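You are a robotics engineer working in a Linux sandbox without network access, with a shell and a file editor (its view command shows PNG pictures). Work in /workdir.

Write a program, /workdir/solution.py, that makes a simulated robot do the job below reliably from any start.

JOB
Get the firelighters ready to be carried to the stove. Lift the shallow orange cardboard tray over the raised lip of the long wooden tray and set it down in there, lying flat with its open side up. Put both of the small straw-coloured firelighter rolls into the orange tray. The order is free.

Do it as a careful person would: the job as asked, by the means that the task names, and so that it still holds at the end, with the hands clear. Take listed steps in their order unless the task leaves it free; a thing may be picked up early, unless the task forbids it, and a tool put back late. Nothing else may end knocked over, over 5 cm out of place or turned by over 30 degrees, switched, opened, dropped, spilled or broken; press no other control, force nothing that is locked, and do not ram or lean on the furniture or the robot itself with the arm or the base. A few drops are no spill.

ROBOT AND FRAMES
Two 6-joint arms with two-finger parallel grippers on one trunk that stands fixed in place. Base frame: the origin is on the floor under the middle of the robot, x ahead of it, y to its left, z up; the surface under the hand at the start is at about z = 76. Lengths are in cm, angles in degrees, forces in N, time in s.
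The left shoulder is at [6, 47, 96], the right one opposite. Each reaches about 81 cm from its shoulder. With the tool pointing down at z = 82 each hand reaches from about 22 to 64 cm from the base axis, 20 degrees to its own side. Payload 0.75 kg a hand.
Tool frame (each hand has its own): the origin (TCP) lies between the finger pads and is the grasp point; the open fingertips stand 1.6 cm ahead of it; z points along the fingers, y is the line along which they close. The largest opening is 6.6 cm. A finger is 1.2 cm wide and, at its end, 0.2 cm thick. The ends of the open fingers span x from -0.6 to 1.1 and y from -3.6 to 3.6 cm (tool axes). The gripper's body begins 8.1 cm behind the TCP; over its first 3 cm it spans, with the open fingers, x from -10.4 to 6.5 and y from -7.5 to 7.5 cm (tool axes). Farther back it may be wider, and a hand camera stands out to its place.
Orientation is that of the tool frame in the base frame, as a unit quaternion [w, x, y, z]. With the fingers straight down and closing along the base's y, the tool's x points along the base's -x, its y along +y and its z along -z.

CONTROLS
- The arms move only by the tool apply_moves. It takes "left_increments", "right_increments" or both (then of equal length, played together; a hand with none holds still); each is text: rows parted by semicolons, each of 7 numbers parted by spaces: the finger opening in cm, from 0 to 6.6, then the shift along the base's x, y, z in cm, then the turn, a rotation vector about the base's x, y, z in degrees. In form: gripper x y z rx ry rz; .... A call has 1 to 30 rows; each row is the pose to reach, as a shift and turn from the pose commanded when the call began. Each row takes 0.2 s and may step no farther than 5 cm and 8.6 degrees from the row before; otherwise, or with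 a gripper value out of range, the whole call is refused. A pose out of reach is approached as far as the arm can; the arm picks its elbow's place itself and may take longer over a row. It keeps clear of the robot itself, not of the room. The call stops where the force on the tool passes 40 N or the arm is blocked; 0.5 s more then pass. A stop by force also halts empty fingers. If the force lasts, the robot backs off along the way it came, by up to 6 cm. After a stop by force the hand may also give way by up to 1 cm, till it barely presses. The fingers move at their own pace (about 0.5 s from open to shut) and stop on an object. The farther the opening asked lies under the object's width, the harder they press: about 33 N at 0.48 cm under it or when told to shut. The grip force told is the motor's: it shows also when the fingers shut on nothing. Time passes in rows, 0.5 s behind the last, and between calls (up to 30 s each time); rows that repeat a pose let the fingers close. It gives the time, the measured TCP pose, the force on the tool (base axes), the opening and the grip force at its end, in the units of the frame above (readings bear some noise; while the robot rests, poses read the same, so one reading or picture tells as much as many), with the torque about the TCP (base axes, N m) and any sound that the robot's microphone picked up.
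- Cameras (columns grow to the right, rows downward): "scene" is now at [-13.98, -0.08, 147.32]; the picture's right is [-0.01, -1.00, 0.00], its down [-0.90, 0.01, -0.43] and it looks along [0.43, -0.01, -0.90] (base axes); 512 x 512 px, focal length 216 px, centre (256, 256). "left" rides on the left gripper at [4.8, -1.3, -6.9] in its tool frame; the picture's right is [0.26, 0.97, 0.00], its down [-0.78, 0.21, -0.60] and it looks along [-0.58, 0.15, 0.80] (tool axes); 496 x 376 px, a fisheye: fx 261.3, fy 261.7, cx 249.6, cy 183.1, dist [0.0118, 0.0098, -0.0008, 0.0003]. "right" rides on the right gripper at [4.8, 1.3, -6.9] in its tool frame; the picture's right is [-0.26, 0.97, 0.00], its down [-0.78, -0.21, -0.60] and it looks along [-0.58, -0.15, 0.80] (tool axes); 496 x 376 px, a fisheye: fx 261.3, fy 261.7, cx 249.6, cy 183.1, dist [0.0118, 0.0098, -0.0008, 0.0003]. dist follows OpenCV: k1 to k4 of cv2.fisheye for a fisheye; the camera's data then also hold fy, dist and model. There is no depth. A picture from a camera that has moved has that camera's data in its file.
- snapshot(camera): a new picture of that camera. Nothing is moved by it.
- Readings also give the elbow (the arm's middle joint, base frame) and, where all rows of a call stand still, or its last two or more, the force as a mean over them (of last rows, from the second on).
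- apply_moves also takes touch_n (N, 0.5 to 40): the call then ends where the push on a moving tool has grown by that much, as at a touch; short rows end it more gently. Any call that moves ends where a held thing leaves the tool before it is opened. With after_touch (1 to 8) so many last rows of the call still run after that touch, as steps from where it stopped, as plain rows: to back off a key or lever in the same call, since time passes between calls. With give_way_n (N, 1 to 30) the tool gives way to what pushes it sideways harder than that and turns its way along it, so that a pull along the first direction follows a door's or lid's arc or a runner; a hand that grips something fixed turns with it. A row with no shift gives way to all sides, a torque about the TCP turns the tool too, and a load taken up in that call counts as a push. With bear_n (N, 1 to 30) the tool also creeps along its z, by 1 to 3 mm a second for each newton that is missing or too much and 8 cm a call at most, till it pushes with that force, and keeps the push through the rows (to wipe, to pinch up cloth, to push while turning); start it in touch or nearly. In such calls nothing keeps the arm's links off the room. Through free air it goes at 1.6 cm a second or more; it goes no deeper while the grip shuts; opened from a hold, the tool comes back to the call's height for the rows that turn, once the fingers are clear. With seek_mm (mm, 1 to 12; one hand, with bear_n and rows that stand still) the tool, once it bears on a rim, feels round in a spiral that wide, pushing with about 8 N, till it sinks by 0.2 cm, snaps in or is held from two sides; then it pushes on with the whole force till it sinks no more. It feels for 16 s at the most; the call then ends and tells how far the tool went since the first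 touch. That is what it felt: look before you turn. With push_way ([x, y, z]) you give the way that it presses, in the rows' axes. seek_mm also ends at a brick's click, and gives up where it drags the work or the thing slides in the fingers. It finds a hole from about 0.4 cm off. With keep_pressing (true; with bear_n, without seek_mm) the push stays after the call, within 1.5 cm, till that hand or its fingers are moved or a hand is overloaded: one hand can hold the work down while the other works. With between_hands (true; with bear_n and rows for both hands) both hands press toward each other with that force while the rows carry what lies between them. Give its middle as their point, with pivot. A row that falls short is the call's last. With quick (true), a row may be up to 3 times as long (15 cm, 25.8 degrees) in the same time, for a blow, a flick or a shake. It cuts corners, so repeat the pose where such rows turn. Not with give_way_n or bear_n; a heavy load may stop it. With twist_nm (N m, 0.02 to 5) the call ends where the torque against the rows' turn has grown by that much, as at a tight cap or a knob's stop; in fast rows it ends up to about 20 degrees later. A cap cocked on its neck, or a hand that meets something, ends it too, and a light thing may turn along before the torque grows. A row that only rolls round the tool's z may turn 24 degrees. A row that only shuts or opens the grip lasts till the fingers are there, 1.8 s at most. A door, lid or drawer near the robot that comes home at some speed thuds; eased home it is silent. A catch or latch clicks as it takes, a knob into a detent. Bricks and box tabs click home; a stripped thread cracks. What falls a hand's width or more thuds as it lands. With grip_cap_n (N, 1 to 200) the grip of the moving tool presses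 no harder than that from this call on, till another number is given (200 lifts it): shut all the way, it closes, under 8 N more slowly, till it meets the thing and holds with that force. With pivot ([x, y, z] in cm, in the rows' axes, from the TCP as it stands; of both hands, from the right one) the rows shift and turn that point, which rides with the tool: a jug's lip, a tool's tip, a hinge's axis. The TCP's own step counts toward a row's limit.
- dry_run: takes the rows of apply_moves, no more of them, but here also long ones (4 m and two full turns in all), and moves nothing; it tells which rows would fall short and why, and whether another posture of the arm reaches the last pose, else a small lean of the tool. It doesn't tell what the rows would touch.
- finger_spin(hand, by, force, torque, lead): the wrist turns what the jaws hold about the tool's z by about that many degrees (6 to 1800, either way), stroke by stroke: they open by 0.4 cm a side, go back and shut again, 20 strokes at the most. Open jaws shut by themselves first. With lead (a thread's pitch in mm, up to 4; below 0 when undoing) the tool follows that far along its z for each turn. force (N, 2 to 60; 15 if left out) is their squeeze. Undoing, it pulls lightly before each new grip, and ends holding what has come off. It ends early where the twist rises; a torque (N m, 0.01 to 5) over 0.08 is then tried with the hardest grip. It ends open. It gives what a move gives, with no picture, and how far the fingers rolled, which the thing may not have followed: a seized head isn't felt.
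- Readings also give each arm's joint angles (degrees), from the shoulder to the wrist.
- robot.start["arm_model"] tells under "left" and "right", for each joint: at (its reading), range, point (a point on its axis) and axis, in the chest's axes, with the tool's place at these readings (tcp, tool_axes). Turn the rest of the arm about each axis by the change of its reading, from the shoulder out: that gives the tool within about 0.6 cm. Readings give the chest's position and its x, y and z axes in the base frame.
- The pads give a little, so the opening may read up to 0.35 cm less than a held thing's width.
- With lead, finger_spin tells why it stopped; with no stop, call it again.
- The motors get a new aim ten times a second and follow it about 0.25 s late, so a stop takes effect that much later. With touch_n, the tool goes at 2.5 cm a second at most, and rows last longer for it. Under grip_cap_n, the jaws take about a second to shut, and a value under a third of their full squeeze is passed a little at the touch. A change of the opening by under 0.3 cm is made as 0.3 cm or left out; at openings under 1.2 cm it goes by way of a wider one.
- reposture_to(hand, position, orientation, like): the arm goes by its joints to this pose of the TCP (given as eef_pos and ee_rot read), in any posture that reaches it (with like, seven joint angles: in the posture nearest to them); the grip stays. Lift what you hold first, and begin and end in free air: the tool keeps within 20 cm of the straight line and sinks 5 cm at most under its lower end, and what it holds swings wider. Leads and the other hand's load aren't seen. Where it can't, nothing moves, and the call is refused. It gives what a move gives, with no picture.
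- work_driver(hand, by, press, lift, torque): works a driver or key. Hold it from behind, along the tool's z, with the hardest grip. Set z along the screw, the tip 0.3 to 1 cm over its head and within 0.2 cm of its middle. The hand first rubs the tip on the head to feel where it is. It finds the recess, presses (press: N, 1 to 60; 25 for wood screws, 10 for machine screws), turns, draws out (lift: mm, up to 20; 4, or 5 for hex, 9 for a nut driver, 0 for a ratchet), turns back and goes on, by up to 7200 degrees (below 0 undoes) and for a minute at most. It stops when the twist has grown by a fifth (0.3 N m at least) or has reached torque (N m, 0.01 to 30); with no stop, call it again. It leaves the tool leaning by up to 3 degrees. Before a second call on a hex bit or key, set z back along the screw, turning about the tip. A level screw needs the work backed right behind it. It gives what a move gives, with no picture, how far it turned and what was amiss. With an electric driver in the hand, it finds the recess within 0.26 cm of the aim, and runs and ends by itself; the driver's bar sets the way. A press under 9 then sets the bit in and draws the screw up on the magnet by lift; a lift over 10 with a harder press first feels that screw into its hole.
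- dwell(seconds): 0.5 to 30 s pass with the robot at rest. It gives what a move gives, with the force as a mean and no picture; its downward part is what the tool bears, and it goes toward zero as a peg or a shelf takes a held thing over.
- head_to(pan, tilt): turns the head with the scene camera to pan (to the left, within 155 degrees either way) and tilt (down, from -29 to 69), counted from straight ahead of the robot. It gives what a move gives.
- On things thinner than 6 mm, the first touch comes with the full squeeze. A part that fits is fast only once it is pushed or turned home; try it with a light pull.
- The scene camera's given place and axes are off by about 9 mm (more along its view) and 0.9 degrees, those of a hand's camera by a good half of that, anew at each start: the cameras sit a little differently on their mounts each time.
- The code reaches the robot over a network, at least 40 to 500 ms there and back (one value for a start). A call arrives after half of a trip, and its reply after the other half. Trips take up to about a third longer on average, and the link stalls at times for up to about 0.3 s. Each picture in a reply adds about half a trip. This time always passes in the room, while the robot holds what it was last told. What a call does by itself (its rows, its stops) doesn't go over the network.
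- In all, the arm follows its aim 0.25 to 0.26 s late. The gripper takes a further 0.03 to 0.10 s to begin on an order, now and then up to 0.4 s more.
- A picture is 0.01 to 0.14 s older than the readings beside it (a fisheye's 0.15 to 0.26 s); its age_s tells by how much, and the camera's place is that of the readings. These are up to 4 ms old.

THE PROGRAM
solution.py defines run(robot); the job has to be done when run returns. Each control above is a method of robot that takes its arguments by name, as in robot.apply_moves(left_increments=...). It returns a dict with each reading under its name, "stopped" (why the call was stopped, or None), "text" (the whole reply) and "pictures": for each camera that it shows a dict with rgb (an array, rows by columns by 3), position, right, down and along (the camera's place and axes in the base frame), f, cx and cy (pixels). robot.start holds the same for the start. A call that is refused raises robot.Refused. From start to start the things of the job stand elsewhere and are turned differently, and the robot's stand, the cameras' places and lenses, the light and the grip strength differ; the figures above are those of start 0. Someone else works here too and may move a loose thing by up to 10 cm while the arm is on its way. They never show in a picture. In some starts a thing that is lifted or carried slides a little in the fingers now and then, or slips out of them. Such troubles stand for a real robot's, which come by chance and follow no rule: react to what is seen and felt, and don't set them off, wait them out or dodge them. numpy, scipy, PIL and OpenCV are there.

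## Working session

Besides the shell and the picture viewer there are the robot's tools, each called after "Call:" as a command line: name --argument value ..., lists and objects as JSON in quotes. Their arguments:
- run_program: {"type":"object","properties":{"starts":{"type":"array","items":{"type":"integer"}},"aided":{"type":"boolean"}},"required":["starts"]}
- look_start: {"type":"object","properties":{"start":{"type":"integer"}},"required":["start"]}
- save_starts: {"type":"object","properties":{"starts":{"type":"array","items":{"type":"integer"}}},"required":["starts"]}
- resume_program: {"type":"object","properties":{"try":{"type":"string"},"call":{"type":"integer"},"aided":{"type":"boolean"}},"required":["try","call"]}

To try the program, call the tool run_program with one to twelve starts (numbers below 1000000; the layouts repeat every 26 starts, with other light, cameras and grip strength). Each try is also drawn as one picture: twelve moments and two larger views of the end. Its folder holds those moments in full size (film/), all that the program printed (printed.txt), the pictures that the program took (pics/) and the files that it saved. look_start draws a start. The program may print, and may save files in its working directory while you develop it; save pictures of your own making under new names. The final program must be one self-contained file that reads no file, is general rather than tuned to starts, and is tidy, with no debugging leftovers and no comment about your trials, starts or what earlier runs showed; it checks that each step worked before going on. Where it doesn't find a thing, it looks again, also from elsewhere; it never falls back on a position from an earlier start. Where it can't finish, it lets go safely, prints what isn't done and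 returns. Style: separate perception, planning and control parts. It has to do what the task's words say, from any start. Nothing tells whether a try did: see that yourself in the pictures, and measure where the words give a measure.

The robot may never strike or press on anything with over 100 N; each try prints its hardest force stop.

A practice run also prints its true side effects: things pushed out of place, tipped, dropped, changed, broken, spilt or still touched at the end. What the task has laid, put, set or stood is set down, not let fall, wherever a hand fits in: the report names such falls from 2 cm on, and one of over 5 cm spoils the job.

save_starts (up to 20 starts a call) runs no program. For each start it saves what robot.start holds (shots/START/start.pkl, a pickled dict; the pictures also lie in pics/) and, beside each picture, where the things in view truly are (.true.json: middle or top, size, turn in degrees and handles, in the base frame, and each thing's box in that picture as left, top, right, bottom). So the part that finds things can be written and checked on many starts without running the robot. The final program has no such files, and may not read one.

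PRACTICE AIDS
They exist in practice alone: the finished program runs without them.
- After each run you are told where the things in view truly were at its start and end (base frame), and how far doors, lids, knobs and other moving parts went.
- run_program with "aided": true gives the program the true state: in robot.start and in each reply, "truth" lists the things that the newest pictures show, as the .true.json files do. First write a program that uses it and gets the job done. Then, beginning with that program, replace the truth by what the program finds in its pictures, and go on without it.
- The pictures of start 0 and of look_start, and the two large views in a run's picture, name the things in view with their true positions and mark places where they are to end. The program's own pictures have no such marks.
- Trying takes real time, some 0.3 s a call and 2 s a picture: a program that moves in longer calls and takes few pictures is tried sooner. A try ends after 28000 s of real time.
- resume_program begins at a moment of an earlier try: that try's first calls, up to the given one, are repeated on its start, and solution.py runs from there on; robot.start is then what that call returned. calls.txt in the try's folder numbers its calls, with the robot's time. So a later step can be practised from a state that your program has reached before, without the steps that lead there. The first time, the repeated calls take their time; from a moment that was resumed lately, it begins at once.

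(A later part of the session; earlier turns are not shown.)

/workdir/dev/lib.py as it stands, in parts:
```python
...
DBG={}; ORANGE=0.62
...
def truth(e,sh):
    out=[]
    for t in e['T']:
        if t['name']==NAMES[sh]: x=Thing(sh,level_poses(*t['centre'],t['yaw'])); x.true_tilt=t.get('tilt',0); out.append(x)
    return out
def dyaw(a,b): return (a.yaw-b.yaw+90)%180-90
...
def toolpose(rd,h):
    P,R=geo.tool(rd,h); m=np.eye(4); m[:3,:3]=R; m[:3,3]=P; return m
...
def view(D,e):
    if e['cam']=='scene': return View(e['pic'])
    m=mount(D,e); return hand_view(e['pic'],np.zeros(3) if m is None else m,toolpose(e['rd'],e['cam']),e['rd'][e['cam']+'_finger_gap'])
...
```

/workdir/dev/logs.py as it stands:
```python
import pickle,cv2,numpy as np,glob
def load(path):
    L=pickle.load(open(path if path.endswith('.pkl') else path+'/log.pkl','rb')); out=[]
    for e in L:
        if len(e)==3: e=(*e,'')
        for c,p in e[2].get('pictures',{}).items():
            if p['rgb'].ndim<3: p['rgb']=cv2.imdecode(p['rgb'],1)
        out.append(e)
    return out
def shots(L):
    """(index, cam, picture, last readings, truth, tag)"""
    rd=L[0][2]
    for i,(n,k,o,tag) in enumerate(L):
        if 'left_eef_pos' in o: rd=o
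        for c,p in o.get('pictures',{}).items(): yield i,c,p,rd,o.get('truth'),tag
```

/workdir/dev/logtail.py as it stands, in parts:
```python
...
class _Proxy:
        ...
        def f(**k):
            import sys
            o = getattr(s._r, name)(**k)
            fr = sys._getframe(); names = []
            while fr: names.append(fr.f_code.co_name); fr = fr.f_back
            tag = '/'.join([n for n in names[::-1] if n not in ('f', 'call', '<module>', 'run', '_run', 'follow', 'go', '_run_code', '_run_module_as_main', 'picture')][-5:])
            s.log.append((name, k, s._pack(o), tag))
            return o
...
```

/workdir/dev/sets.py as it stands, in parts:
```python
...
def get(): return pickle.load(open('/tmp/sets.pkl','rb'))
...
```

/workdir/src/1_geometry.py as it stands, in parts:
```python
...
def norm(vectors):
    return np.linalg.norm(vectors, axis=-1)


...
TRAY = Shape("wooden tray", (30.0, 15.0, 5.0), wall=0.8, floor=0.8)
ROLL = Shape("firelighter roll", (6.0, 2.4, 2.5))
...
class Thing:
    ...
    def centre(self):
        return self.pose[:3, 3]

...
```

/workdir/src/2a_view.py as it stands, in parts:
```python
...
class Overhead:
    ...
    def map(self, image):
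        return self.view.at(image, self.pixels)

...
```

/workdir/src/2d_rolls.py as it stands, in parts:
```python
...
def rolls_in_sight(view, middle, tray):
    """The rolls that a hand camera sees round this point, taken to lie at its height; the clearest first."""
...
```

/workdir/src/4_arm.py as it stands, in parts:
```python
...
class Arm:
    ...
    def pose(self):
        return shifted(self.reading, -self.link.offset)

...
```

```bash
cd /workdir && cat src/2b_tray.py src/2c_carton.py src/2e_ground.py
```

```text
# ======================================================================================
# Perception: the wooden tray
# ======================================================================================

def tray_edges(spacing):
    """Points on the top and bottom edges of the walls' faces: place, edge direction, face normal, way into the face."""
    edges = []
    for quarter, inner, top in product(range(4), (False, True), (False, True)):
        half_length, half_depth = (TRAY.half[:2] if quarter % 2 == 0 else TRAY.half[1::-1]) - inner * TRAY.wall
        z = TRAY.half[2] if top else TRAY.floor_z if inner else -TRAY.half[2]
        turn = pose(turn=90 * quarter * UP)[:3, :3]
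        for along in np.linspace(-1, 1, int(2 * half_length / spacing)) * (half_length - 0.8):
            edges.append(np.array([[along, half_depth, z], [1, 0, 0], [0, -1 if inner else 1, 0],
                                   [0, 0, -1 if top else 1]]) @ turn.T)
    return np.moveaxis(np.array(edges), 1, 0)


def tray_contrast(view, poses, spacing, blur):
    """How much darker the walls' faces are than the rim, floor and table beside them, if the tray stood so."""
    places, *directions = tray_edges(spacing)
    places = transform(poses, places)
    along, normal, inward = (transform(poses, direction) - poses[:, None, :3, 3] for direction in directions)
    facing = np.sum((view.eye - places) * normal, -1) / norm(view.eye - places)
    pixels = view.project(places)
    along, inward = (view.project(places + direction) - pixels for direction in (along, inward))
    across = along[..., ::-1] * [1, -1] / norm(along)[..., None]
    across *= np.sign(np.sum(across * inward, -1))[..., None] * (0.3 + blur)
    wood = ~grown(view.hidden | (view.redness > ORANGE), 1)
    brightness = smoothed(view.brightness, blur)
    step = view.at(brightness, pixels - across) - view.at(brightness, pixels + across)
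    weights = ramp(facing, 0.0, 0.2)
    seen = view.at(wood, pixels - across) * view.at(wood, pixels + across)
    return np.sum(weights * seen * np.tanh(step / 0.25), -1) / np.sum(weights, -1)


def best_tray_poses(view, around, reach, steps, spacing, blur, count=1):
    shifts = [np.arange(-half, half + step / 2, step) for half, step in zip(reach, steps)]
    spots = around + np.stack(np.meshgrid(*shifts, indexing="ij"), -1)
    x, y, yaw = spots.reshape(-1, 3).T
    poses = level_poses(x, y, TABLE_Z + TRAY.half[2], yaw)
    scores = np.concatenate([tray_contrast(view, part, spacing, blur) for part in np.array_split(poses, 1 + len(x) // 8000)])
    scores = scores.reshape(spots.shape[:-1])
    peaks = scores == ndimage.maximum_filter(scores, 5)
    best = np.argsort(-scores[peaks])[:count]
    return list(zip(scores[peaks][best], spots[peaks][best]))


def find_tray(view, near=None):
    """The wooden tray in a picture of the head camera, anywhere or up to a hand's width from where it was."""
    if near is None:
        guesses = best_tray_poses(view, (*WORK_MIDDLE[:2], 0), (*WORK_HALF, 90), (1.5, 1.5, 7.5), 5.0, 2.0, count=6)
    else:
        guesses = best_tray_poses(view, (*near.centre[:2], near.yaw), (12, 12, 30), (1.2, 1.2, 6), 4.0, 1.6, count=4)
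    fits = []
    for _, spot in guesses:
        [(_, spot)] = best_tray_poses(view, spot, (1.6, 1.6, 6), (0.4, 0.4, 2), 2.0, 0.8)
        fits += best_tray_poses(view, spot, (0.45, 0.45, 1.5), (0.15, 0.15, 0.5), 1.0, 0.6)
    score, (x, y, yaw) = max(fits, key=lambda fit: fit[0])
    DBG.update(tray=sorted([(round(s,2),p.round(1)) for s,p in fits],key=lambda f:-f[0]))
    return Thing(TRAY, level_poses(x, y, TABLE_Z + TRAY.half[2], yaw)) if score > 0.33 else None


# ======================================================================================
# Perception: the carton
# ======================================================================================

BOX_EDGES = np.array([(corner, corner | bit) for corner in range(8) for bit in (1, 2, 4) if not corner & bit])


def beyond_outline(thing, eye, rays):
    """By how far rays pass outside of a box's outline; negative within it."""
    corners = thing.corners - eye
    normals = np.cross(corners[BOX_EDGES[:, 0]], corners[BOX_EDGES[:, 1]])
    normals *= (-np.sign(normals @ corners.mean(0)) / norm(normals))[:, None]
    bounding = normals[np.max(normals @ corners.T, axis=1) < 1e-6]
    return np.max(rays @ bounding.T, axis=-1) * norm(corners.mean(0))


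def zero_crossings(field):
    """Where a map changes its sign between neighbouring pixels, as (column, row)."""
    points = []
    for step in np.eye(2, dtype=int):
        here, there = field[:field.shape[0] - step[0], :field.shape[1] - step[1]], field[step[0]:, step[1]:]
        crossed = (here > 0) != (there > 0)
        points.append(np.argwhere(crossed) + (here / np.where(crossed, here - there, 1))[crossed][:, None] * step)
    return np.concatenate(points)[:, ::-1]


def behind_rim(tray, eye, rays):
    """Whether rays graze or hit the wooden tray's rim on their way down."""
    reach = (tray.centre[2] + TRAY.half[2] - eye[2]) / np.minimum(rays[:, 2], -1e-3)
    at_rim = eye + reach[:, None] * rays
    eye_side = np.sign(tray.local(eye)[:2]) * tray.local(at_rim)[:, :2] > TRAY.half[:2] - TRAY.wall - 0.9
    return np.any(eye_side & (np.abs(tray.local(eye)[:2]) > TRAY.half[:2] - 2.0), axis=-1)


def ray_hull(rays):
    """The corner rays of a bundle's convex hull, and the outward normals of its sides."""
    middle = rays.mean(0)
    flat = rays @ np.linalg.svd(middle[None])[2][1:].T / np.maximum(rays @ middle, 0.05)[:, None]
    corners = rays[cv2.convexHull(flat.astype(np.float32), returnPoints=False)[:, 0]]
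    normals = np.cross(corners, np.roll(corners, 1, axis=0))
    return corners, normals * (-np.sign(normals @ middle) / (norm(normals) + 1e-12))[:, None]


class OrangeEdge:
    """The outer edge of the orange patch near an expected carton, as far as nothing hides it."""

    def __init__(self, view, carton, margin, tray=None):
        self.eye, self.rays = view.eye, np.empty((0, 3))
        self.pixel = norm(carton.centre - view.eye) / view.focal[0]
        close = view.fisheye is not None
        field = (smoothed(view.redness, 1.5) if close else view.redness) - ORANGE
        solid = ndimage.binary_opening((field > 0) & ~view.hidden, np.ones((5, 5) if close else (2, 2)))
        blobs, count = ndimage.label(solid)
        pixels = np.argwhere(solid)[::11 if close else 1]
        members = blobs[tuple(pixels.T)]
        near = np.bincount(members, beyond_outline(carton, view.eye, view.rays(pixels[:, ::-1])) < margin, count + 1)
        belongs = (near > 0.5 * np.bincount(members, minlength=count + 1)) & (near > 0.1 * near.max())
        patch = belongs[blobs]
        if patch.sum() < 30:
            return

        pixels = zero_crossings(field)
        pixels = pixels[view.at(grown(patch, 2) & ~grown(view.hidden, 6 if close else 2), pixels) > 0.9]
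        rays = view.rays(pixels)
        self.hull, normals = ray_hull(view.rays(np.argwhere(patch & ~ndimage.binary_erosion(patch))[:, ::-1]))
        rays = rays[np.abs(np.max(rays @ normals.T, axis=1)) * view.focal[0] < (5.0 if close else 1.6)]
        if tray is not None:
            rays = rays[~behind_rim(tray, view.eye, rays)]
        self.rays = rays[::1 + len(rays) // 400]

    def fit(self, guess, leeway, frame=None, start=(0, 0, 0, 0, 0, 0)):
        """The carton's pose whose outline lies on the edge, and its misfit.

        leeway is how far the guess may be off, as a shift and a turn in the given frame. A last
        unknown takes up that blur moves the whole edge in or out by about a pixel.
        """
        frame = guess.pose if frame is None else frame
        leeway = np.append(leeway, 0.5 * self.pixel)
        within_frame = np.linalg.inv(frame) @ guess.pose
        rays = np.concatenate([self.rays, self.hull])
        on_edge = np.arange(len(rays)) < len(self.rays)
        weights = np.sqrt(np.where(on_edge, 40 / len(self.rays), 15 / len(self.hull)))

        def carton(step):
            return Thing(CARTON, frame @ pose(step[:3], step[3:6]) @ within_frame)

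        def misfits(step, scale):
            off = (beyond_outline(carton(step), self.eye, rays) + step[6]) / scale
            off = np.where(on_edge, off, np.maximum(off, 0))
            return np.concatenate([weights * np.sign(off) * np.sqrt(np.log1p(off ** 2)), step / leeway])

        step = np.append(start, 0.0)
        for scale in (2.0, 0.7, max(0.2, self.pixel)):
            result = least_squares(misfits, step, args=(scale,), x_scale=leeway, ftol=1e-4, max_nfev=30)
            step = result.x
        return carton(step), result.cost

    def agreement(self, carton):
        """The share of the edge that lies on this carton's outline."""
        return np.mean(np.abs(beyond_outline(carton, self.eye, self.rays)) < 0.35)


def find_carton(view, tray):
    """The carton in a picture of the head camera, taken as lying flat, and how badly that fits."""
    area = Area(WORK_MIDDLE + 1.5 * UP, WORK_HALF, 0.5)
    pixels = view.project(area.points)
    orange = view.at((view.redness > ORANGE) & ~view.hidden, pixels) > 0.5
    blobs, count = ndimage.label(~grown(~grown(ndimage.binary_opening(orange), 5), 5))
    found = []
    for blob in (blobs == label for label in range(1, count + 1)):
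        if not 25 < blob.sum() * area.cell ** 2 < 230:
            continue
        (x, y), sides, angle = cv2.minAreaRect(area.points[blob][:, :2].astype(np.float32))
        for yaw in (angle, angle + 90):
            guess = lying(CARTON, x, y, yaw, tray)
            edge = OrangeEdge(view, guess, 2.0, tray if tray.surrounds(guess.centre) else None)
            if len(edge.rays) > 25:
                found.append(edge.fit(guess, np.array([4, 4, 0.15, 0.3, 0.3, 20])))
    DBG.update(carton=sorted([(round(c,1),t.centre.round()) for t,c in found],key=lambda f:f[0]))
    return min(found, key=lambda fit: fit[1], default=(None, np.inf))


def carton_in_sight(view, guess, tray):
    """The carton near this guess in a hand camera's picture, lying flat or leaning; None if it is not there."""
    edge = OrangeEdge(view, guess, 5.0, tray if tray.surrounds(guess.centre) else None)
    if len(edge.rays) < 60:
        return None
    carton, misfit = edge.fit(guess, np.array([3, 3, 0.6, 4, 4, 12]))
    DBG['sight']=[round(misfit,1),round(edge.agreement(carton),2),round(carton.tilt)]
    if misfit > 4.0 or carton.tilt > LEVEL:
        starts = [(0, 0, 2, *lean, 0) for lean in ((25, 0), (-25, 0), (0, 20), (0, -20))] + [(0, 0, 5, 0, 0, 0)]
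        fits = [edge.fit(guess, np.array([4, 4, 3, 25, 25, 25]), start=start) for start in starts]
        fits = [fit for fit in fits if stands_firm(fit[0], tray)]
        carton, misfit = min([(carton, misfit - 3.0), *fits], key=lambda fit: fit[1])
        DBG['sight']+=[round(misfit,1),round(edge.agreement(carton),2),round(carton.tilt)]
    return carton if edge.agreement(carton) > 0.7 else None


def stands_firm(carton, tray):
    """Whether the table or the tray could bear the carton in this pose."""
    lowest = carton.corners[:, 2].min() - TABLE_Z
    on_rim = tray.distance(transform(carton.pose, underside(CARTON))).min() < 2.5
    return -1.2 < lowest < 2.0 or (0 < lowest < TRAY.size[2] + 1.2 and on_rim)


def held_carton(view, guess, tool):
    """The carton as it hangs in the fingers by one wall; None if it does not."""
    edge = OrangeEdge(view, guess, 3.0)
    if len(edge.rays) < 60:
        return None
    pinch = tool @ pose(FINGERTIP - 0.6 * UP)
    carton, misfit = edge.fit(guess, np.array([2, 0.15, 0.6, 8, 12, 4]), pinch)
    if misfit > 6.0:
        starts = [(0, 0, 0, 0, swing, 0) for swing in (-50, -25, 25, 50)] + [(0, 0, 0, droop, 0, 0) for droop in (-25, 25)]
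        fits = [edge.fit(guess, np.array([2, 0.2, 0.8, 20, 35, 6]), pinch, start) for start in starts]
        carton, misfit = min([(carton, misfit - 2.0), *fits], key=lambda fit: fit[1])
    DBG['held']=[round(misfit,1),round(edge.agreement(carton),2),round(carton.tilt)]
    return carton if misfit < 20 and edge.agreement(carton) > 0.7 else None


def carried_carton(view, guess):
    """The carton in the fingers, in a picture of the head camera; None if too little of it shows."""
    edge = OrangeEdge(view, guess, 3.5)
    if len(edge.rays) < 30:
        return None
    carton, misfit = edge.fit(guess, np.array([2, 2, 0.2, 2, 2, 6]))
    DBG['carried']=[round(misfit,1),round(edge.agreement(carton),2),len(edge.rays)]
    return carton if misfit < 32 else None


# ======================================================================================
# Perception: free table, and other things that stand on it
# ======================================================================================

class Ground:
    """Where the table is bare, and where strange things may rise from it."""
    CELL = 0.5
    HEIGHTS = 26        # layers of 1 cm
    HEADROOM = 3        # a thing's lit top is not part of its dark side

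    def __init__(self, view, things):
        top = Overhead(view, Area(WORK_MIDDLE + (6, 0, 0), np.add(WORK_HALF, (8, 8)), self.CELL))
        self.origin = top.points[0, 0]
        ours = np.any([top.covered_by(thing, 1.6) for thing in things], axis=0)
        off_table = top.off_table()

        warmth = top.map(view.warmth)
        strange = top.busy() | top.dark() | (smoothed(warmth, 3.0) - warmth > 0.06)
        plain = ~ndimage.binary_opening(strange, np.ones((2, 2)))
        self.bare = ndimage.distance_transform_edt((plain | ours) & ~off_table) * self.CELL

        sides = ndimage.binary_opening(top.dark() & ~ours & ~grown(off_table, 3), np.ones((6, 6)))
        sides = ndimage.binary_closing(sides, np.ones((7, 3)))
        standing, layers = sides, []
        for height in range(self.HEIGHTS):
            rays = top.points + max(height - self.HEADROOM, 0) * UP - view.eye
            behind = view.eye + rays * (TABLE_Z - view.eye[2]) / rays[..., 2:]
            standing = standing & (self.look_up(sides.astype(float), behind) > 0.5)
            layers.append(ndimage.maximum_filter1d(standing, 17, axis=0, origin=8, mode="constant"))
        solid = np.stack(layers, -1)
        DBG['heights']=solid.sum(-1); DBG['top']=top
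        self.space = (ndimage.distance_transform_edt(~solid, (self.CELL, self.CELL, 1.0)) if solid.any()
                      else np.full(solid.shape, 99.0))

    def look_up(self, grid, points):
        where = (points - self.origin) / (self.CELL, self.CELL, 1.0)
        return ndimage.map_coordinates(grid, np.moveaxis(where, -1, 0)[:grid.ndim], order=1, mode="nearest")

    def room(self, points):
        """How much bare table there is round these points."""
        return self.look_up(self.bare, points)

    def distance(self, points):
        """How far points are from the tall strange things."""
        return self.look_up(self.space, points)
```

```bash
cd /workdir && cat dev/lib.py dev/sets.py dev/t_roll3.py dev/logtail.py dev/notes.py dev/pics.py dev/probe2.py dev/build.py
```

```text
import glob,sys,time
sys.path.insert(0,'/workdir/dev')
DBG={}; ORANGE=0.62
for f in sorted(glob.glob('/workdir/src/[1-4]*.py')): exec(compile(open(f).read(),f,'exec'))
from sets import get,parked; from show import sheet,lab; import geo
np.set_printoptions(precision=2,suppress=True,linewidth=200)
NAMES={CARTON:'firelighter carton',TRAY:'kindling tray',ROLL:'firelighter'}
def truth(e,sh):
    out=[]
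    for t in e['T']:
        if t['name']==NAMES[sh]: x=Thing(sh,level_poses(*t['centre'],t['yaw'])); x.true_tilt=t.get('tilt',0); out.append(x)
    return out
def dyaw(a,b): return (a.yaw-b.yaw+90)%180-90
def outline(im,view,th,col,s=1):
    c=th.corners
    for i in range(8):
        for b in (1,2,4):
            if not i&b: cv2.polylines(im,[np.round(((view.project(np.linspace(c[i],c[i|b],12))+.5)*s-.5)*16).astype(np.int32)],False,col,1,cv2.LINE_AA,4)
def toolpose(rd,h):
    P,R=geo.tool(rd,h); m=np.eye(4); m[:3,:3]=R; m[:3,3]=P; return m
_M={}
def mount(D,e):
    k=(e['run'],e['cam'])
    if k not in _M:
        S=[x for x in D if x['run']==e['run'] and x['cam']==e['cam'] and x['rd'][e['cam']+'_finger_gap']>6.5][:2]
        _M[k]=measure_mount_error([x['pic'] for x in S],toolpose(S[-1]['rd'],e['cam'])) if S else None
    return _M[k]
def view(D,e):
    if e['cam']=='scene': return View(e['pic'])
    m=mount(D,e); return hand_view(e['pic'],np.zeros(3) if m is None else m,toolpose(e['rd'],e['cam']),e['rd'][e['cam']+'_finger_gap'])
def dim(v,label):
    im=v.rgb.astype(np.uint8).copy(); im[v.hidden]=im[v.hidden]//2+np.array([0,0,70],np.uint8); return lab(im,label)
"""pictures with truth: lists of dict(id, cam, pic, rd, T)"""
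import sys,os,pickle,glob; sys.path.insert(0,'/workdir/dev')
from logs import *; from data import start
JOB=('firelighter carton','kindling tray','firelighter')
def build(runs):
    out=[]
    for s in range(40):
        d,T=start(s)
        for c in T: out.append(dict(id=f's{s}',cam=c,pic=d['pictures'][c],rd=d,T=T[c],tag='start',run=f's{s}',i=0))
    for r in runs:
        if not os.path.exists(r+'/log.pkl'): continue
        for i,c,p,rd,T,tag in shots(load(r)):
            if T and i>0: out.append(dict(id=f"{r.split('/')[-1].replace('_start','-')}:{i}",cam=c,pic=p,rd={k:v for k,v in rd.items() if k not in('pictures','truth','text')},T=T,tag=tag,run=r,i=i))
    return out
def get(): return pickle.load(open('/tmp/sets.pkl','rb'))
def parked(e): return e['cam']=='scene' and e['tag']!='start' and e['rd']['left_eef_pos'][1]>35 and e['rd']['right_eef_pos'][1]<-35
if __name__=='__main__':
    o=build(sys.argv[1:]); pickle.dump(o,open('/tmp/sets.pkl','wb')); print(len(o),sum(map(parked,o)))
from lib import *
import pickle
D=get(); R=[]; F=[]; rng=np.random.default_rng(0)
for e in D:
    if e['cam']=='scene' or e['tag']=='start': continue
    tp=toolpose(e['rd'],e['cam']); T=truth(e,ROLL)
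    if tp[2,3]<80.5 or tp[2,3]>92 or e['rd'][e['cam']+'_grip_force']>3: continue
    v=view(D,e); DBG['f']={}
    r=min(T,key=lambda r:norm(r.centre-tp[:3,3]),default=None)
    near=r is not None and norm((r.centre-tp[:3,3])[:2])<4
    S=rolls_in_sight(v,r.centre+[*rng.normal(0,1,2),0] if near else np.array([*tp[:2,3],77.25]))
    if near and not any(norm((x.centre-r.centre)[:2])<2.8 for x in S): print('missed',e['id'])
    for x in S:
        d=min([norm((x.centre-t.centre)[:2]) for t in T],default=9)
        if near and norm((x.centre-r.centre)[:2])<2.8: R.append((e['id'],np.array([*DBG['f'][id(x)],*(x.centre-r.centre)[:2],dyaw(x,r)])))
        elif d>4: F.append((e['id'],DBG['f'][id(x)],x.centre))
pickle.dump((R,F),open('/tmp/rf.pkl','wb'))
np.set_printoptions(precision=3); print(len(R),len(F),'like contrast len wid red rough yel dx dy dyaw'); print(np.percentile([r[1] for r in R],[0,3,10,50,90,97,100],0)); print(np.percentile([r[1] for r in F],[0,10,50,90,100],0))
for r in sorted(R,key=lambda r:r[1][0])[:3]: print('T',r)
for r in sorted(F,key=lambda r:-r[1][0])[:8]: print('F',r)


DBG = {}
_P = []
def note(kind, job, *a):
    import copy
    r = lambda v: np.round(np.asarray(v, float), 1).tolist()
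    th = lambda t: None if t is None else (r(t.centre), round(t.yaw), round(t.tilt))
    s = job.scene; d = {'offset': r(job.link.offset[:2])}
    if kind in ('survey', 'inspect'):
        d.update(tray=th(s.tray), carton=th(s.carton), packed=[th(x) for x in s.packed], loose=[th(x) for x in s.loose])
        if kind == 'survey': d.update(tsc=[float(x[0]) for x in DBG.get('tray', [])[:2]], cc=[float(x[0]) for x in DBG.get('carton', [])[:2]], spots=[(float(l), r(p)) for l, p in DBG.get('spots', [])])
        else: d.update(f=[(r(p), np.round(f, 2).tolist()) for p, f in DBG.pop('f', []) if f[0] > .1])
    elif kind == 'carton': d.update(seen=th(a[0]), was=th(s.carton), fit=r(DBG.pop('sight', [])))
    elif kind == 'roll': d.update(seen=th(a[0]), was=th(a[1]), f=[(r(p), np.round(f, 2).tolist()) for p, f in DBG.pop('f', []) if f[0] > .1])
    elif kind == 'plan':
        t = a[0]; tool = t.thing.pose @ t.grasp
        d.update(hand=t.hand, thing=t.thing.shape.name, at=th(t.thing), to=th(Thing(t.thing.shape, t.place)), into=t.container and t.container.shape.name, cost=round(float(t.cost), 1), opening=float(t.opening), lean=round(float(norm(lean_and_heading(tool)[0]))))
    elif kind == 'load': d.update(load=th(a[0]), grasp=r(a[1].grasp[:3, 3]), fit=r(DBG.pop('held', [])), rise=round(float(DBG.pop('rise', 0)), 2))
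    elif kind == 'carried': d.update(seen=th(a[0]), load=th(a[1]), fit=r(DBG.pop('carried', [])))
    else: d.update(v=r(a[0]))
    _P[0].notes.append((len(_P[0].log) - 1, kind, d))
class _Proxy:
    def __init__(s, robot):
        s._r = robot; s.start = robot.start; s.Refused = robot.Refused; s.log = [('start', {}, s._pack(robot.start), '')]; s.notes = []
    def _pack(s, o):
        o = dict(o); o['pictures'] = {c: dict(p, rgb=cv2.imencode('.png', p['rgb'])[1]) for c, p in o.get('pictures', {}).items()}; return o
    def __getattr__(s, name):
        def f(**k):
            import sys
            o = getattr(s._r, name)(**k)
            fr = sys._getframe(); names = []
            while fr: names.append(fr.f_code.co_name); fr = fr.f_back
            tag = '/'.join([n for n in names[::-1] if n not in ('f', 'call', '<module>', 'run', '_run', 'follow', 'go', '_run_code', '_run_module_as_main', 'picture')][-5:])
            s.log.append((name, k, s._pack(o), tag))
            return o
        return f
_run = run
def run(robot):
    import pickle
    p = _Proxy(robot); _P[:] = [p]
    try: _run(p)
    finally: pickle.dump(p.log, open('log.pkl', 'wb')); pickle.dump(p.notes, open('notes.pkl', 'wb'))
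import sys,pickle,glob
r=glob.glob(f'/workdir/runs/*{sys.argv[1]}')[-1]; a,b=(int(x) for x in (sys.argv[2:4] or (0,9999))); kinds=sys.argv[4:]
for i,k,d in pickle.load(open(r+'/notes.pkl','rb')):
    if a<=i<=b and (not kinds or k in kinds): print(i,k,' '.join(f'{n}={v}' for n,v in d.items() if v not in([],0)).replace(', ',',').replace('.0,',',').replace('.0]',']'))
import sys,glob; sys.path.insert(0,'/workdir/dev')
from logs import *; from show import *
ims=[]
for spec in sys.argv[1:]:
    r,ii=spec.split(':'); L=load(glob.glob(f'/workdir/runs/*{r}')[-1]); ii=[int(x) for x in ii.split(',')]
    for i,c,p,rd,T,tag in shots(L):
        if i in ii: ims.append(lab(p['rgb'] if c!='scene' else cv2.resize(p['rgb'][110:298,132:380],(496,376),interpolation=cv2.INTER_CUBIC),f'{r[-3:]}:{i}'))
sheet(ims,4,'/workdir/v/a.png',.75)


def run(robot):
    rng = np.random.default_rng(int(robot.start['left_eef_pos'][0] * 100))
    job = Job(robot); job.withdraw(); job.link.call('head_to', pan=0, tilt=55)
    r = job.link.call('snapshot', camera='scene'); job.scene.survey(View(r['pictures']['scene']))
    T = {}
    for t in r['truth'] + robot.start['truth']: T.setdefault(t['name'], []).append(t)
    v = job.scene.tray
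    tester = (T.get('battery tester') or [None])[0]
    targets = [(t['centre'], t['yaw'], (9, 5.5, 3.3)) for t in T['firelighter'][:2]]
    if tester:
        c = np.array(tester['centre'])
        targets += [(c + [-2, 2, 0], 0, (9, 5.8)), (c + [1, -2, 0], 70, (9, 5.8)), (c + [10, -8, 0], 90, (9, 5.8))]
    for c, yaw, heights in targets:
        th = Thing(ROLL, level_poses(c[0], c[1], 77.25, yaw + rng.uniform(-20, 20)))
        G = HANDLING[ROLL].grasps; P = job.planner
        costs = {h: G.costs + P.reach_cost(h, th.pose @ G.poses) + rng.uniform(0, .5, len(G.costs)) + 3 * (h == 'right') * (c[1] > -3) for h in HANDS}
        h = min(costs, key=lambda h: costs[h].min()); arm = job.arms[h]
        if not np.isfinite(costs[h].min()): continue
        job.withdraw(but=arm); arm.rise(89); g = th.pose @ G.poses[costs[h].argmin()]
        arm.opening = WIDE_OPEN; arm.go(shifted(g, 12 * UP))
        for z in heights:
            if z < 4 and v.distance(th.centre) < 6: z = 5.2
            arm.come_down(shifted(g, [*rng.uniform(-.8, .8, 2), z])); job.link.picture(h); arm.opening = 5.6
    job.withdraw()
import sys,glob,re
s=''.join(open(f).read() for f in sorted(glob.glob('/workdir/src/[1-5]*.py')))
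if sys.argv[1:]==['final']: s=''.join(l for l in s.splitlines(True) if not re.match(r"\s*(note\(|DBG)",l))
else: s+=open('/workdir/dev/logtail.py').read()
compile(s,'solution.py','exec'); open('/workdir/solution.py','w').write(s); print(len(s.splitlines()),'lines')
```

```bash
cd /workdir && python dev/build.py && python dev/sets.py runs/005* runs/006* runs/007* runs/008* runs/009* && cat dev/show.py && python - <<'E'
import sys; sys.path.insert(0,'dev')
from sets import *
D=get()
for r in sorted({e['run'] for e in D if '009' in e['run']}):
    print(r,[(e['i'],e['cam'][0]) for e in D if e['run']==r])
E
```

```text
1686 lines
939 106
import pickle,sys,cv2,numpy as np
def sheet(ims,cols,out,scale=1):
    h=max(i.shape[0] for i in ims); w=max(i.shape[1] for i in ims)
    ims=[np.pad(i,((0,h-i.shape[0]),(0,w-i.shape[1]),(0,0))) for i in ims]
    while len(ims)%cols: ims.append(np.zeros_like(ims[0]))
    o=np.vstack([np.hstack(ims[i:i+cols]) for i in range(0,len(ims),cols)])
    if scale!=1: o=cv2.resize(o,None,fx=scale,fy=scale,interpolation=cv2.INTER_AREA if scale<1 else cv2.INTER_CUBIC)
    cv2.imwrite(out,o)
def lab(rgb,t):
    im=np.ascontiguousarray(rgb[...,::-1]); cv2.putText(im,str(t),(30,20),0,.6,(0,0,0),3); cv2.putText(im,str(t),(30,20),0,.6,(0,255,0),1); return im
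runs/009_start10 [(4, 's'), (7, 'l'), (9, 'l'), (11, 'l'), (15, 'l'), (17, 'l'), (19, 'l'), (23, 'l'), (25, 'l'), (29, 'l'), (31, 'l'), (36, 'l'), (38, 'l')]
runs/009_start14 [(4, 's'), (7, 'r'), (9, 'r'), (11, 'r'), (16, 'l'), (18, 'l'), (20, 'l'), (24, 'l'), (26, 'l'), (30, 'l'), (32, 'l'), (37, 'l'), (39, 'l')]
runs/009_start15 [(4, 's'), (7, 'l'), (9, 'l'), (11, 'l'), (15, 'l'), (17, 'l'), (19, 'l'), (23, 'l'), (25, 'l'), (29, 'l'), (31, 'l'), (36, 'l'), (38, 'l')]
runs/009_start27 [(4, 's'), (7, 'r'), (9, 'r'), (11, 'r'), (16, 'l'), (18, 'l'), (20, 'l'), (24, 'l'), (26, 'l'), (30, 'l'), (32, 'l'), (36, 'l'), (38, 'l')]
runs/009_start32 [(4, 's'), (7, 'r'), (9, 'r'), (11, 'r'), (16, 'l'), (18, 'l'), (20, 'l'), (24, 'l'), (26, 'l'), (30, 'l'), (32, 'l'), (36, 'l'), (38, 'l')]
runs/009_start35 [(4, 's'), (7, 'r'), (9, 'r'), (11, 'r'), (16, 'l'), (18, 'l'), (20, 'l'), (24, 'l'), (26, 'l'), (30, 'l'), (32, 'l')]
runs/009_start7 [(4, 's'), (7, 'l'), (9, 'l'), (11, 'l'), (15, 'l'), (17, 'l'), (19, 'l'), (23, 'l'), (25, 'l'), (29, 'l'), (31, 'l'), (35, 'l'), (37, 'l')]
```

```bash
cd /workdir && python dev/pics.py 009_start10:7,11,15,19 009_start32:16,20,24,28,30 009_start27:7,11,16,20 009_start15:7,19,23 008_start4:109,167 008_start9:72,133
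```

```text
(no output)
```

View /workdir/v/a.png

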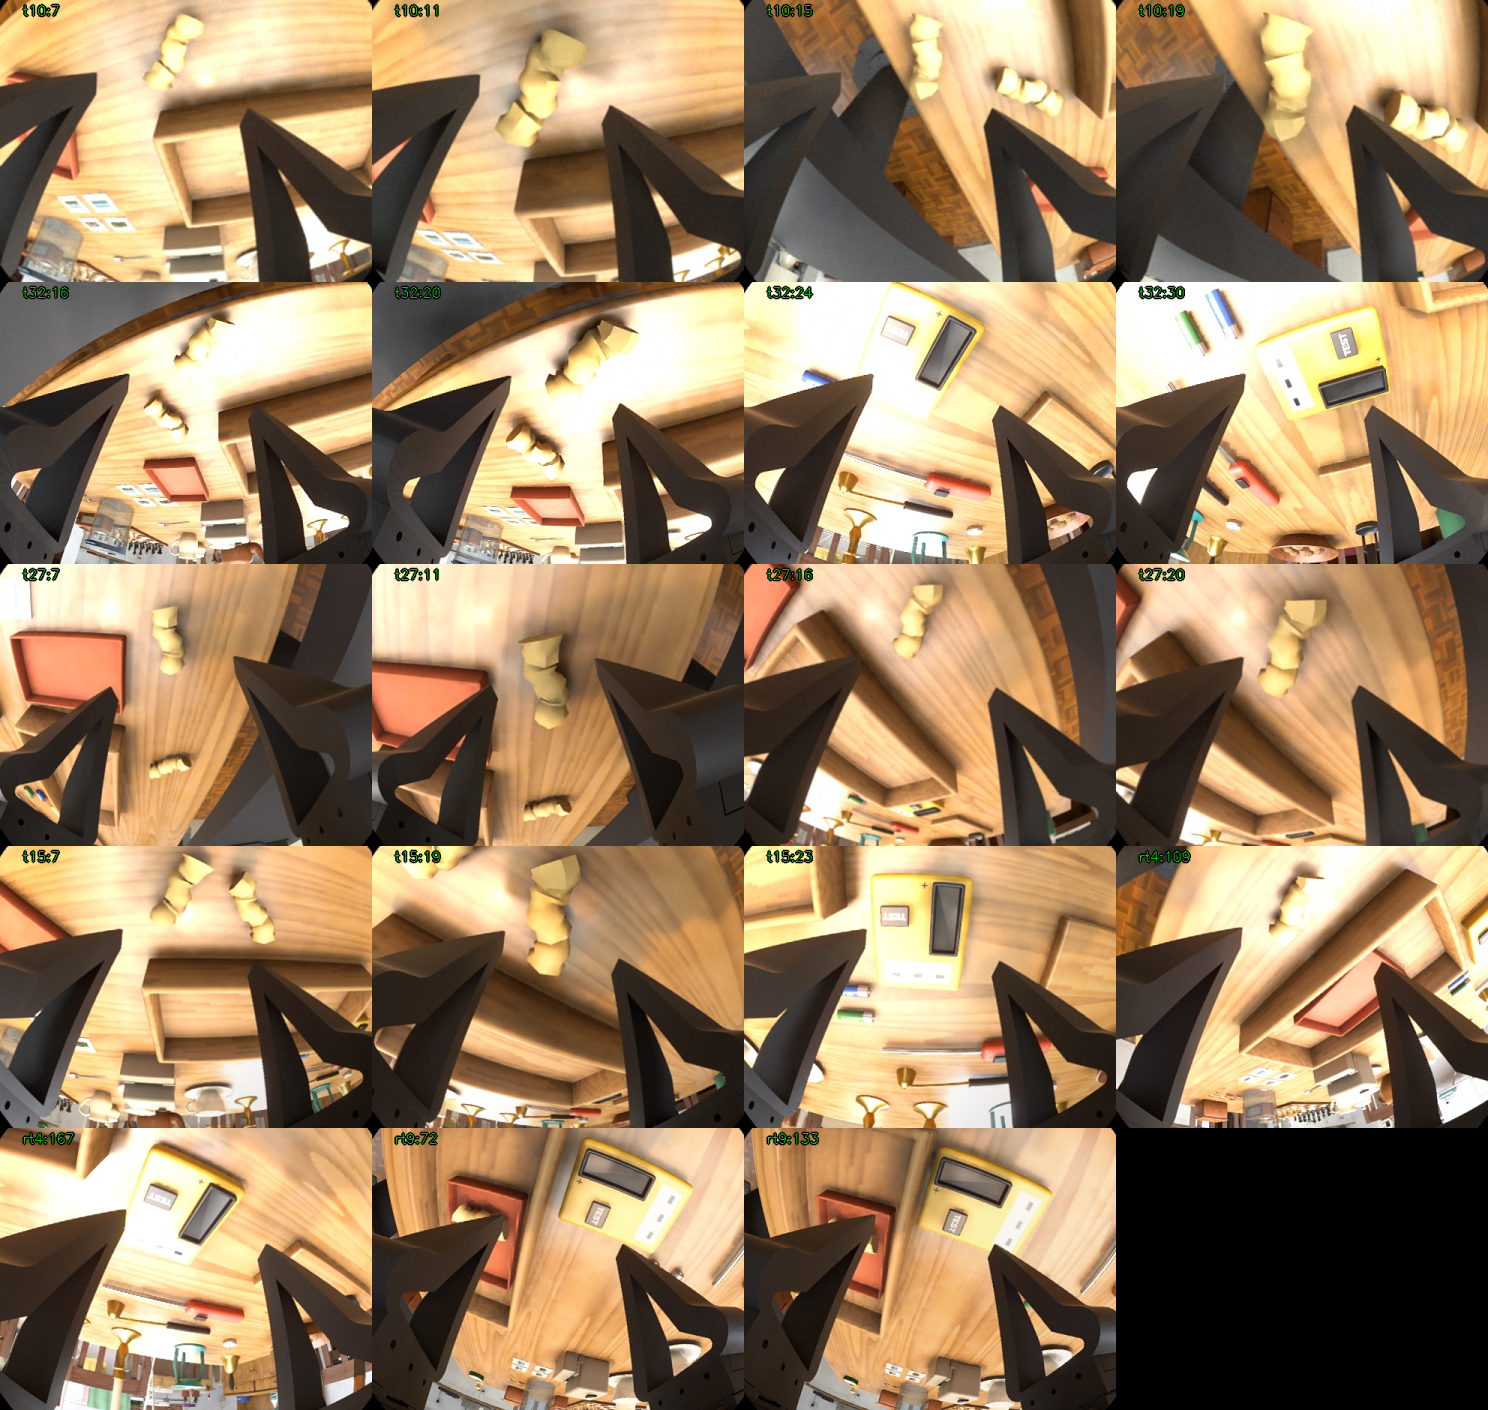

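```bash
cd /workdir && cat > dev/t_roll3.py <<'E'
from lib import *
import pickle
from multiprocessing import Pool
D=get()
def one(k):
    e=D[k]; rng=np.random.default_rng(k); R=[];F=[];M=[]
    if e['cam']=='scene' or e['tag']=='start': return R,F,M
    tp=toolpose(e['rd'],e['cam']); T=truth(e,ROLL)
    if tp[2,3]<80.0 or tp[2,3]>92 or e['rd'][e['cam']+'_grip_force']>3: return R,F,M
    v=view(D,e); DBG['f']=[]
    tr=truth(e,TRAY) or [Thing(TRAY,pose((200,0,78.5)))]
    r=min(T,key=lambda r:norm(r.centre-tp[:3,3]),default=None)
    near=r is not None and norm((r.centre-tp[:3,3])[:2])<4.5
    S=rolls_in_sight(v,r.centre+[*rng.normal(0,1,2),0] if near else np.array([*tp[:2,3],77.25]),tr[0])
    def feat(x): return min(DBG['f'],key=lambda f:norm(f[0]-x.centre[:2]))[1]
    if near and not any(norm((x.centre-r.centre)[:2])<3.2 for x in S): M.append((e['id'],[(p.round(1),f) for p,f in DBG['f'] if norm(p-r.centre[:2])<3.5]))
    for x in S:
        d=min([norm((x.centre-t.centre)[:2]) for t in T],default=9)
        if near and norm((x.centre-r.centre)[:2])<3.2: R.append((e['id'],np.array([*feat(x),*(x.centre-r.centre)[:2],dyaw(x,r)])))
        elif d>4: F.append((e['id'],feat(x),x.centre))
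    return R,F,M
if __name__=='__main__':
    cv2.setNumThreads(1)
    with Pool(2) as p: O=p.map(one,range(len(D)),8)
    R,F,M=([x for o in O for x in o[i]] for i in range(3))
    pickle.dump((R,F,M),open('/tmp/rf.pkl','wb'))
    np.set_printoptions(precision=3); print(len(R),len(F),len(M)); print(np.percentile([r[1] for r in R],[0,3,10,50,90,97,100],0))
    if F: print(np.percentile([r[1] for r in F],[0,10,50,90,100],0))
    for r in sorted(R,key=lambda r:r[1][0])[:4]: print('T',r)
    for r in sorted(F,key=lambda r:-r[1][0])[:10]: print('F',r)
    for m in M: print('M',m[0],*[f for p,f in m[1]])
E
cd dev && time python t_roll3.py
```

```text
161 134 0
[[  0.481   0.071   5.001   1.606   0.049   0.097   0.122  -1.454  -2.785 -14.875]
 [  0.738   0.08    5.865   1.838   0.073   0.116   0.13   -1.157  -1.645  -9.875]
 [  0.947   0.094   6.449   1.894   0.166   0.138   0.142  -0.766  -1.183  -7.307]
 [  1.      0.133   6.847   2.082   0.307   0.188   0.165   0.1    -0.029  -2.504]
 [  1.      0.249   7.317   2.251   0.352   0.362   0.205   0.601   1.027   1.714]
 [  1.      0.27    8.561   2.535   0.375   0.441   0.223   0.959   1.317   4.516]
 [  1.      0.28    9.047   3.091   0.403   0.568   0.267   1.241   2.218  23.694]]
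[[0.301 0.047 4.755 1.449 0.046 0.073 0.103]
 [0.411 0.075 5.378 2.246 0.06  0.097 0.138]
 [0.682 0.114 6.644 2.788 0.216 0.169 0.214]
 [1.    0.194 8.374 3.17  0.322 0.69  0.34 ]
 [1.    0.294 9.519 3.263 0.414 1.431 0.401]]
T ('008-4:123', array([ 0.481,  0.071,  8.541,  3.091,  0.325,  0.117,  0.14 , -1.149,  0.999,  7.78 ]))
T ('009-32:16', array([ 0.614,  0.11 ,  5.001,  1.752,  0.092,  0.152,  0.176,  0.302,  0.61 , -5.541]))
T ('009-32:18', array([  0.66 ,   0.151,   5.879,   1.618,   0.073,   0.147,   0.217,   0.296,   0.894, -13.539]))
T ('009-32:20', array([  0.676,   0.162,   5.967,   1.606,   0.171,   0.13 ,   0.219,   0.338,   0.939, -14.875]))
F ('008-4:111', array([1.   , 0.135, 7.416, 2.787, 0.263, 0.835, 0.18 ]), array([36.842, 27.735, 77.3  ]))
F ('008-4:171', array([1.   , 0.091, 8.05 , 2.496, 0.323, 0.645, 0.242]), array([56.003, 38.497, 77.25 ]))
F ('008-9:67', array([1.   , 0.202, 5.714, 2.456, 0.252, 0.227, 0.253]), array([54.271, 23.43 , 78.5  ]))
F ('008-9:72', array([1.   , 0.139, 7.387, 2.6  , 0.218, 0.167, 0.205]), array([61.312, 28.56 , 77.25 ]))
F ('008-9:72', array([1.   , 0.081, 7.987, 2.759, 0.125, 0.122, 0.19 ]), array([63.277, 23.607, 77.25 ]))
F ('008-9:74', array([1.   , 0.131, 7.035, 2.503, 0.266, 0.169, 0.199]), array([61.4  , 28.578, 77.25 ]))
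F ('008-9:76', array([1.   , 0.118, 5.717, 2.626, 0.313, 0.243, 0.21 ]), array([54.685, 23.619, 77.25 ]))
F ('008-9:86', array([1.   , 0.125, 7.182, 2.697, 0.276, 0.21 , 0.194]), array([61.56 , 28.455, 77.25 ]))
F ('008-9:88', array([1.   , 0.089, 7.072, 1.818, 0.292, 0.119, 0.186]), array([61.707, 28.781, 77.25 ]))
F ('008-9:128', array([1.   , 0.14 , 6.11 , 2.015, 0.301, 0.254, 0.219]), array([54.351, 23.54 , 78.5  ]))
real	0m21.982s
user	0m41.250s
sys	0m0.630s
```

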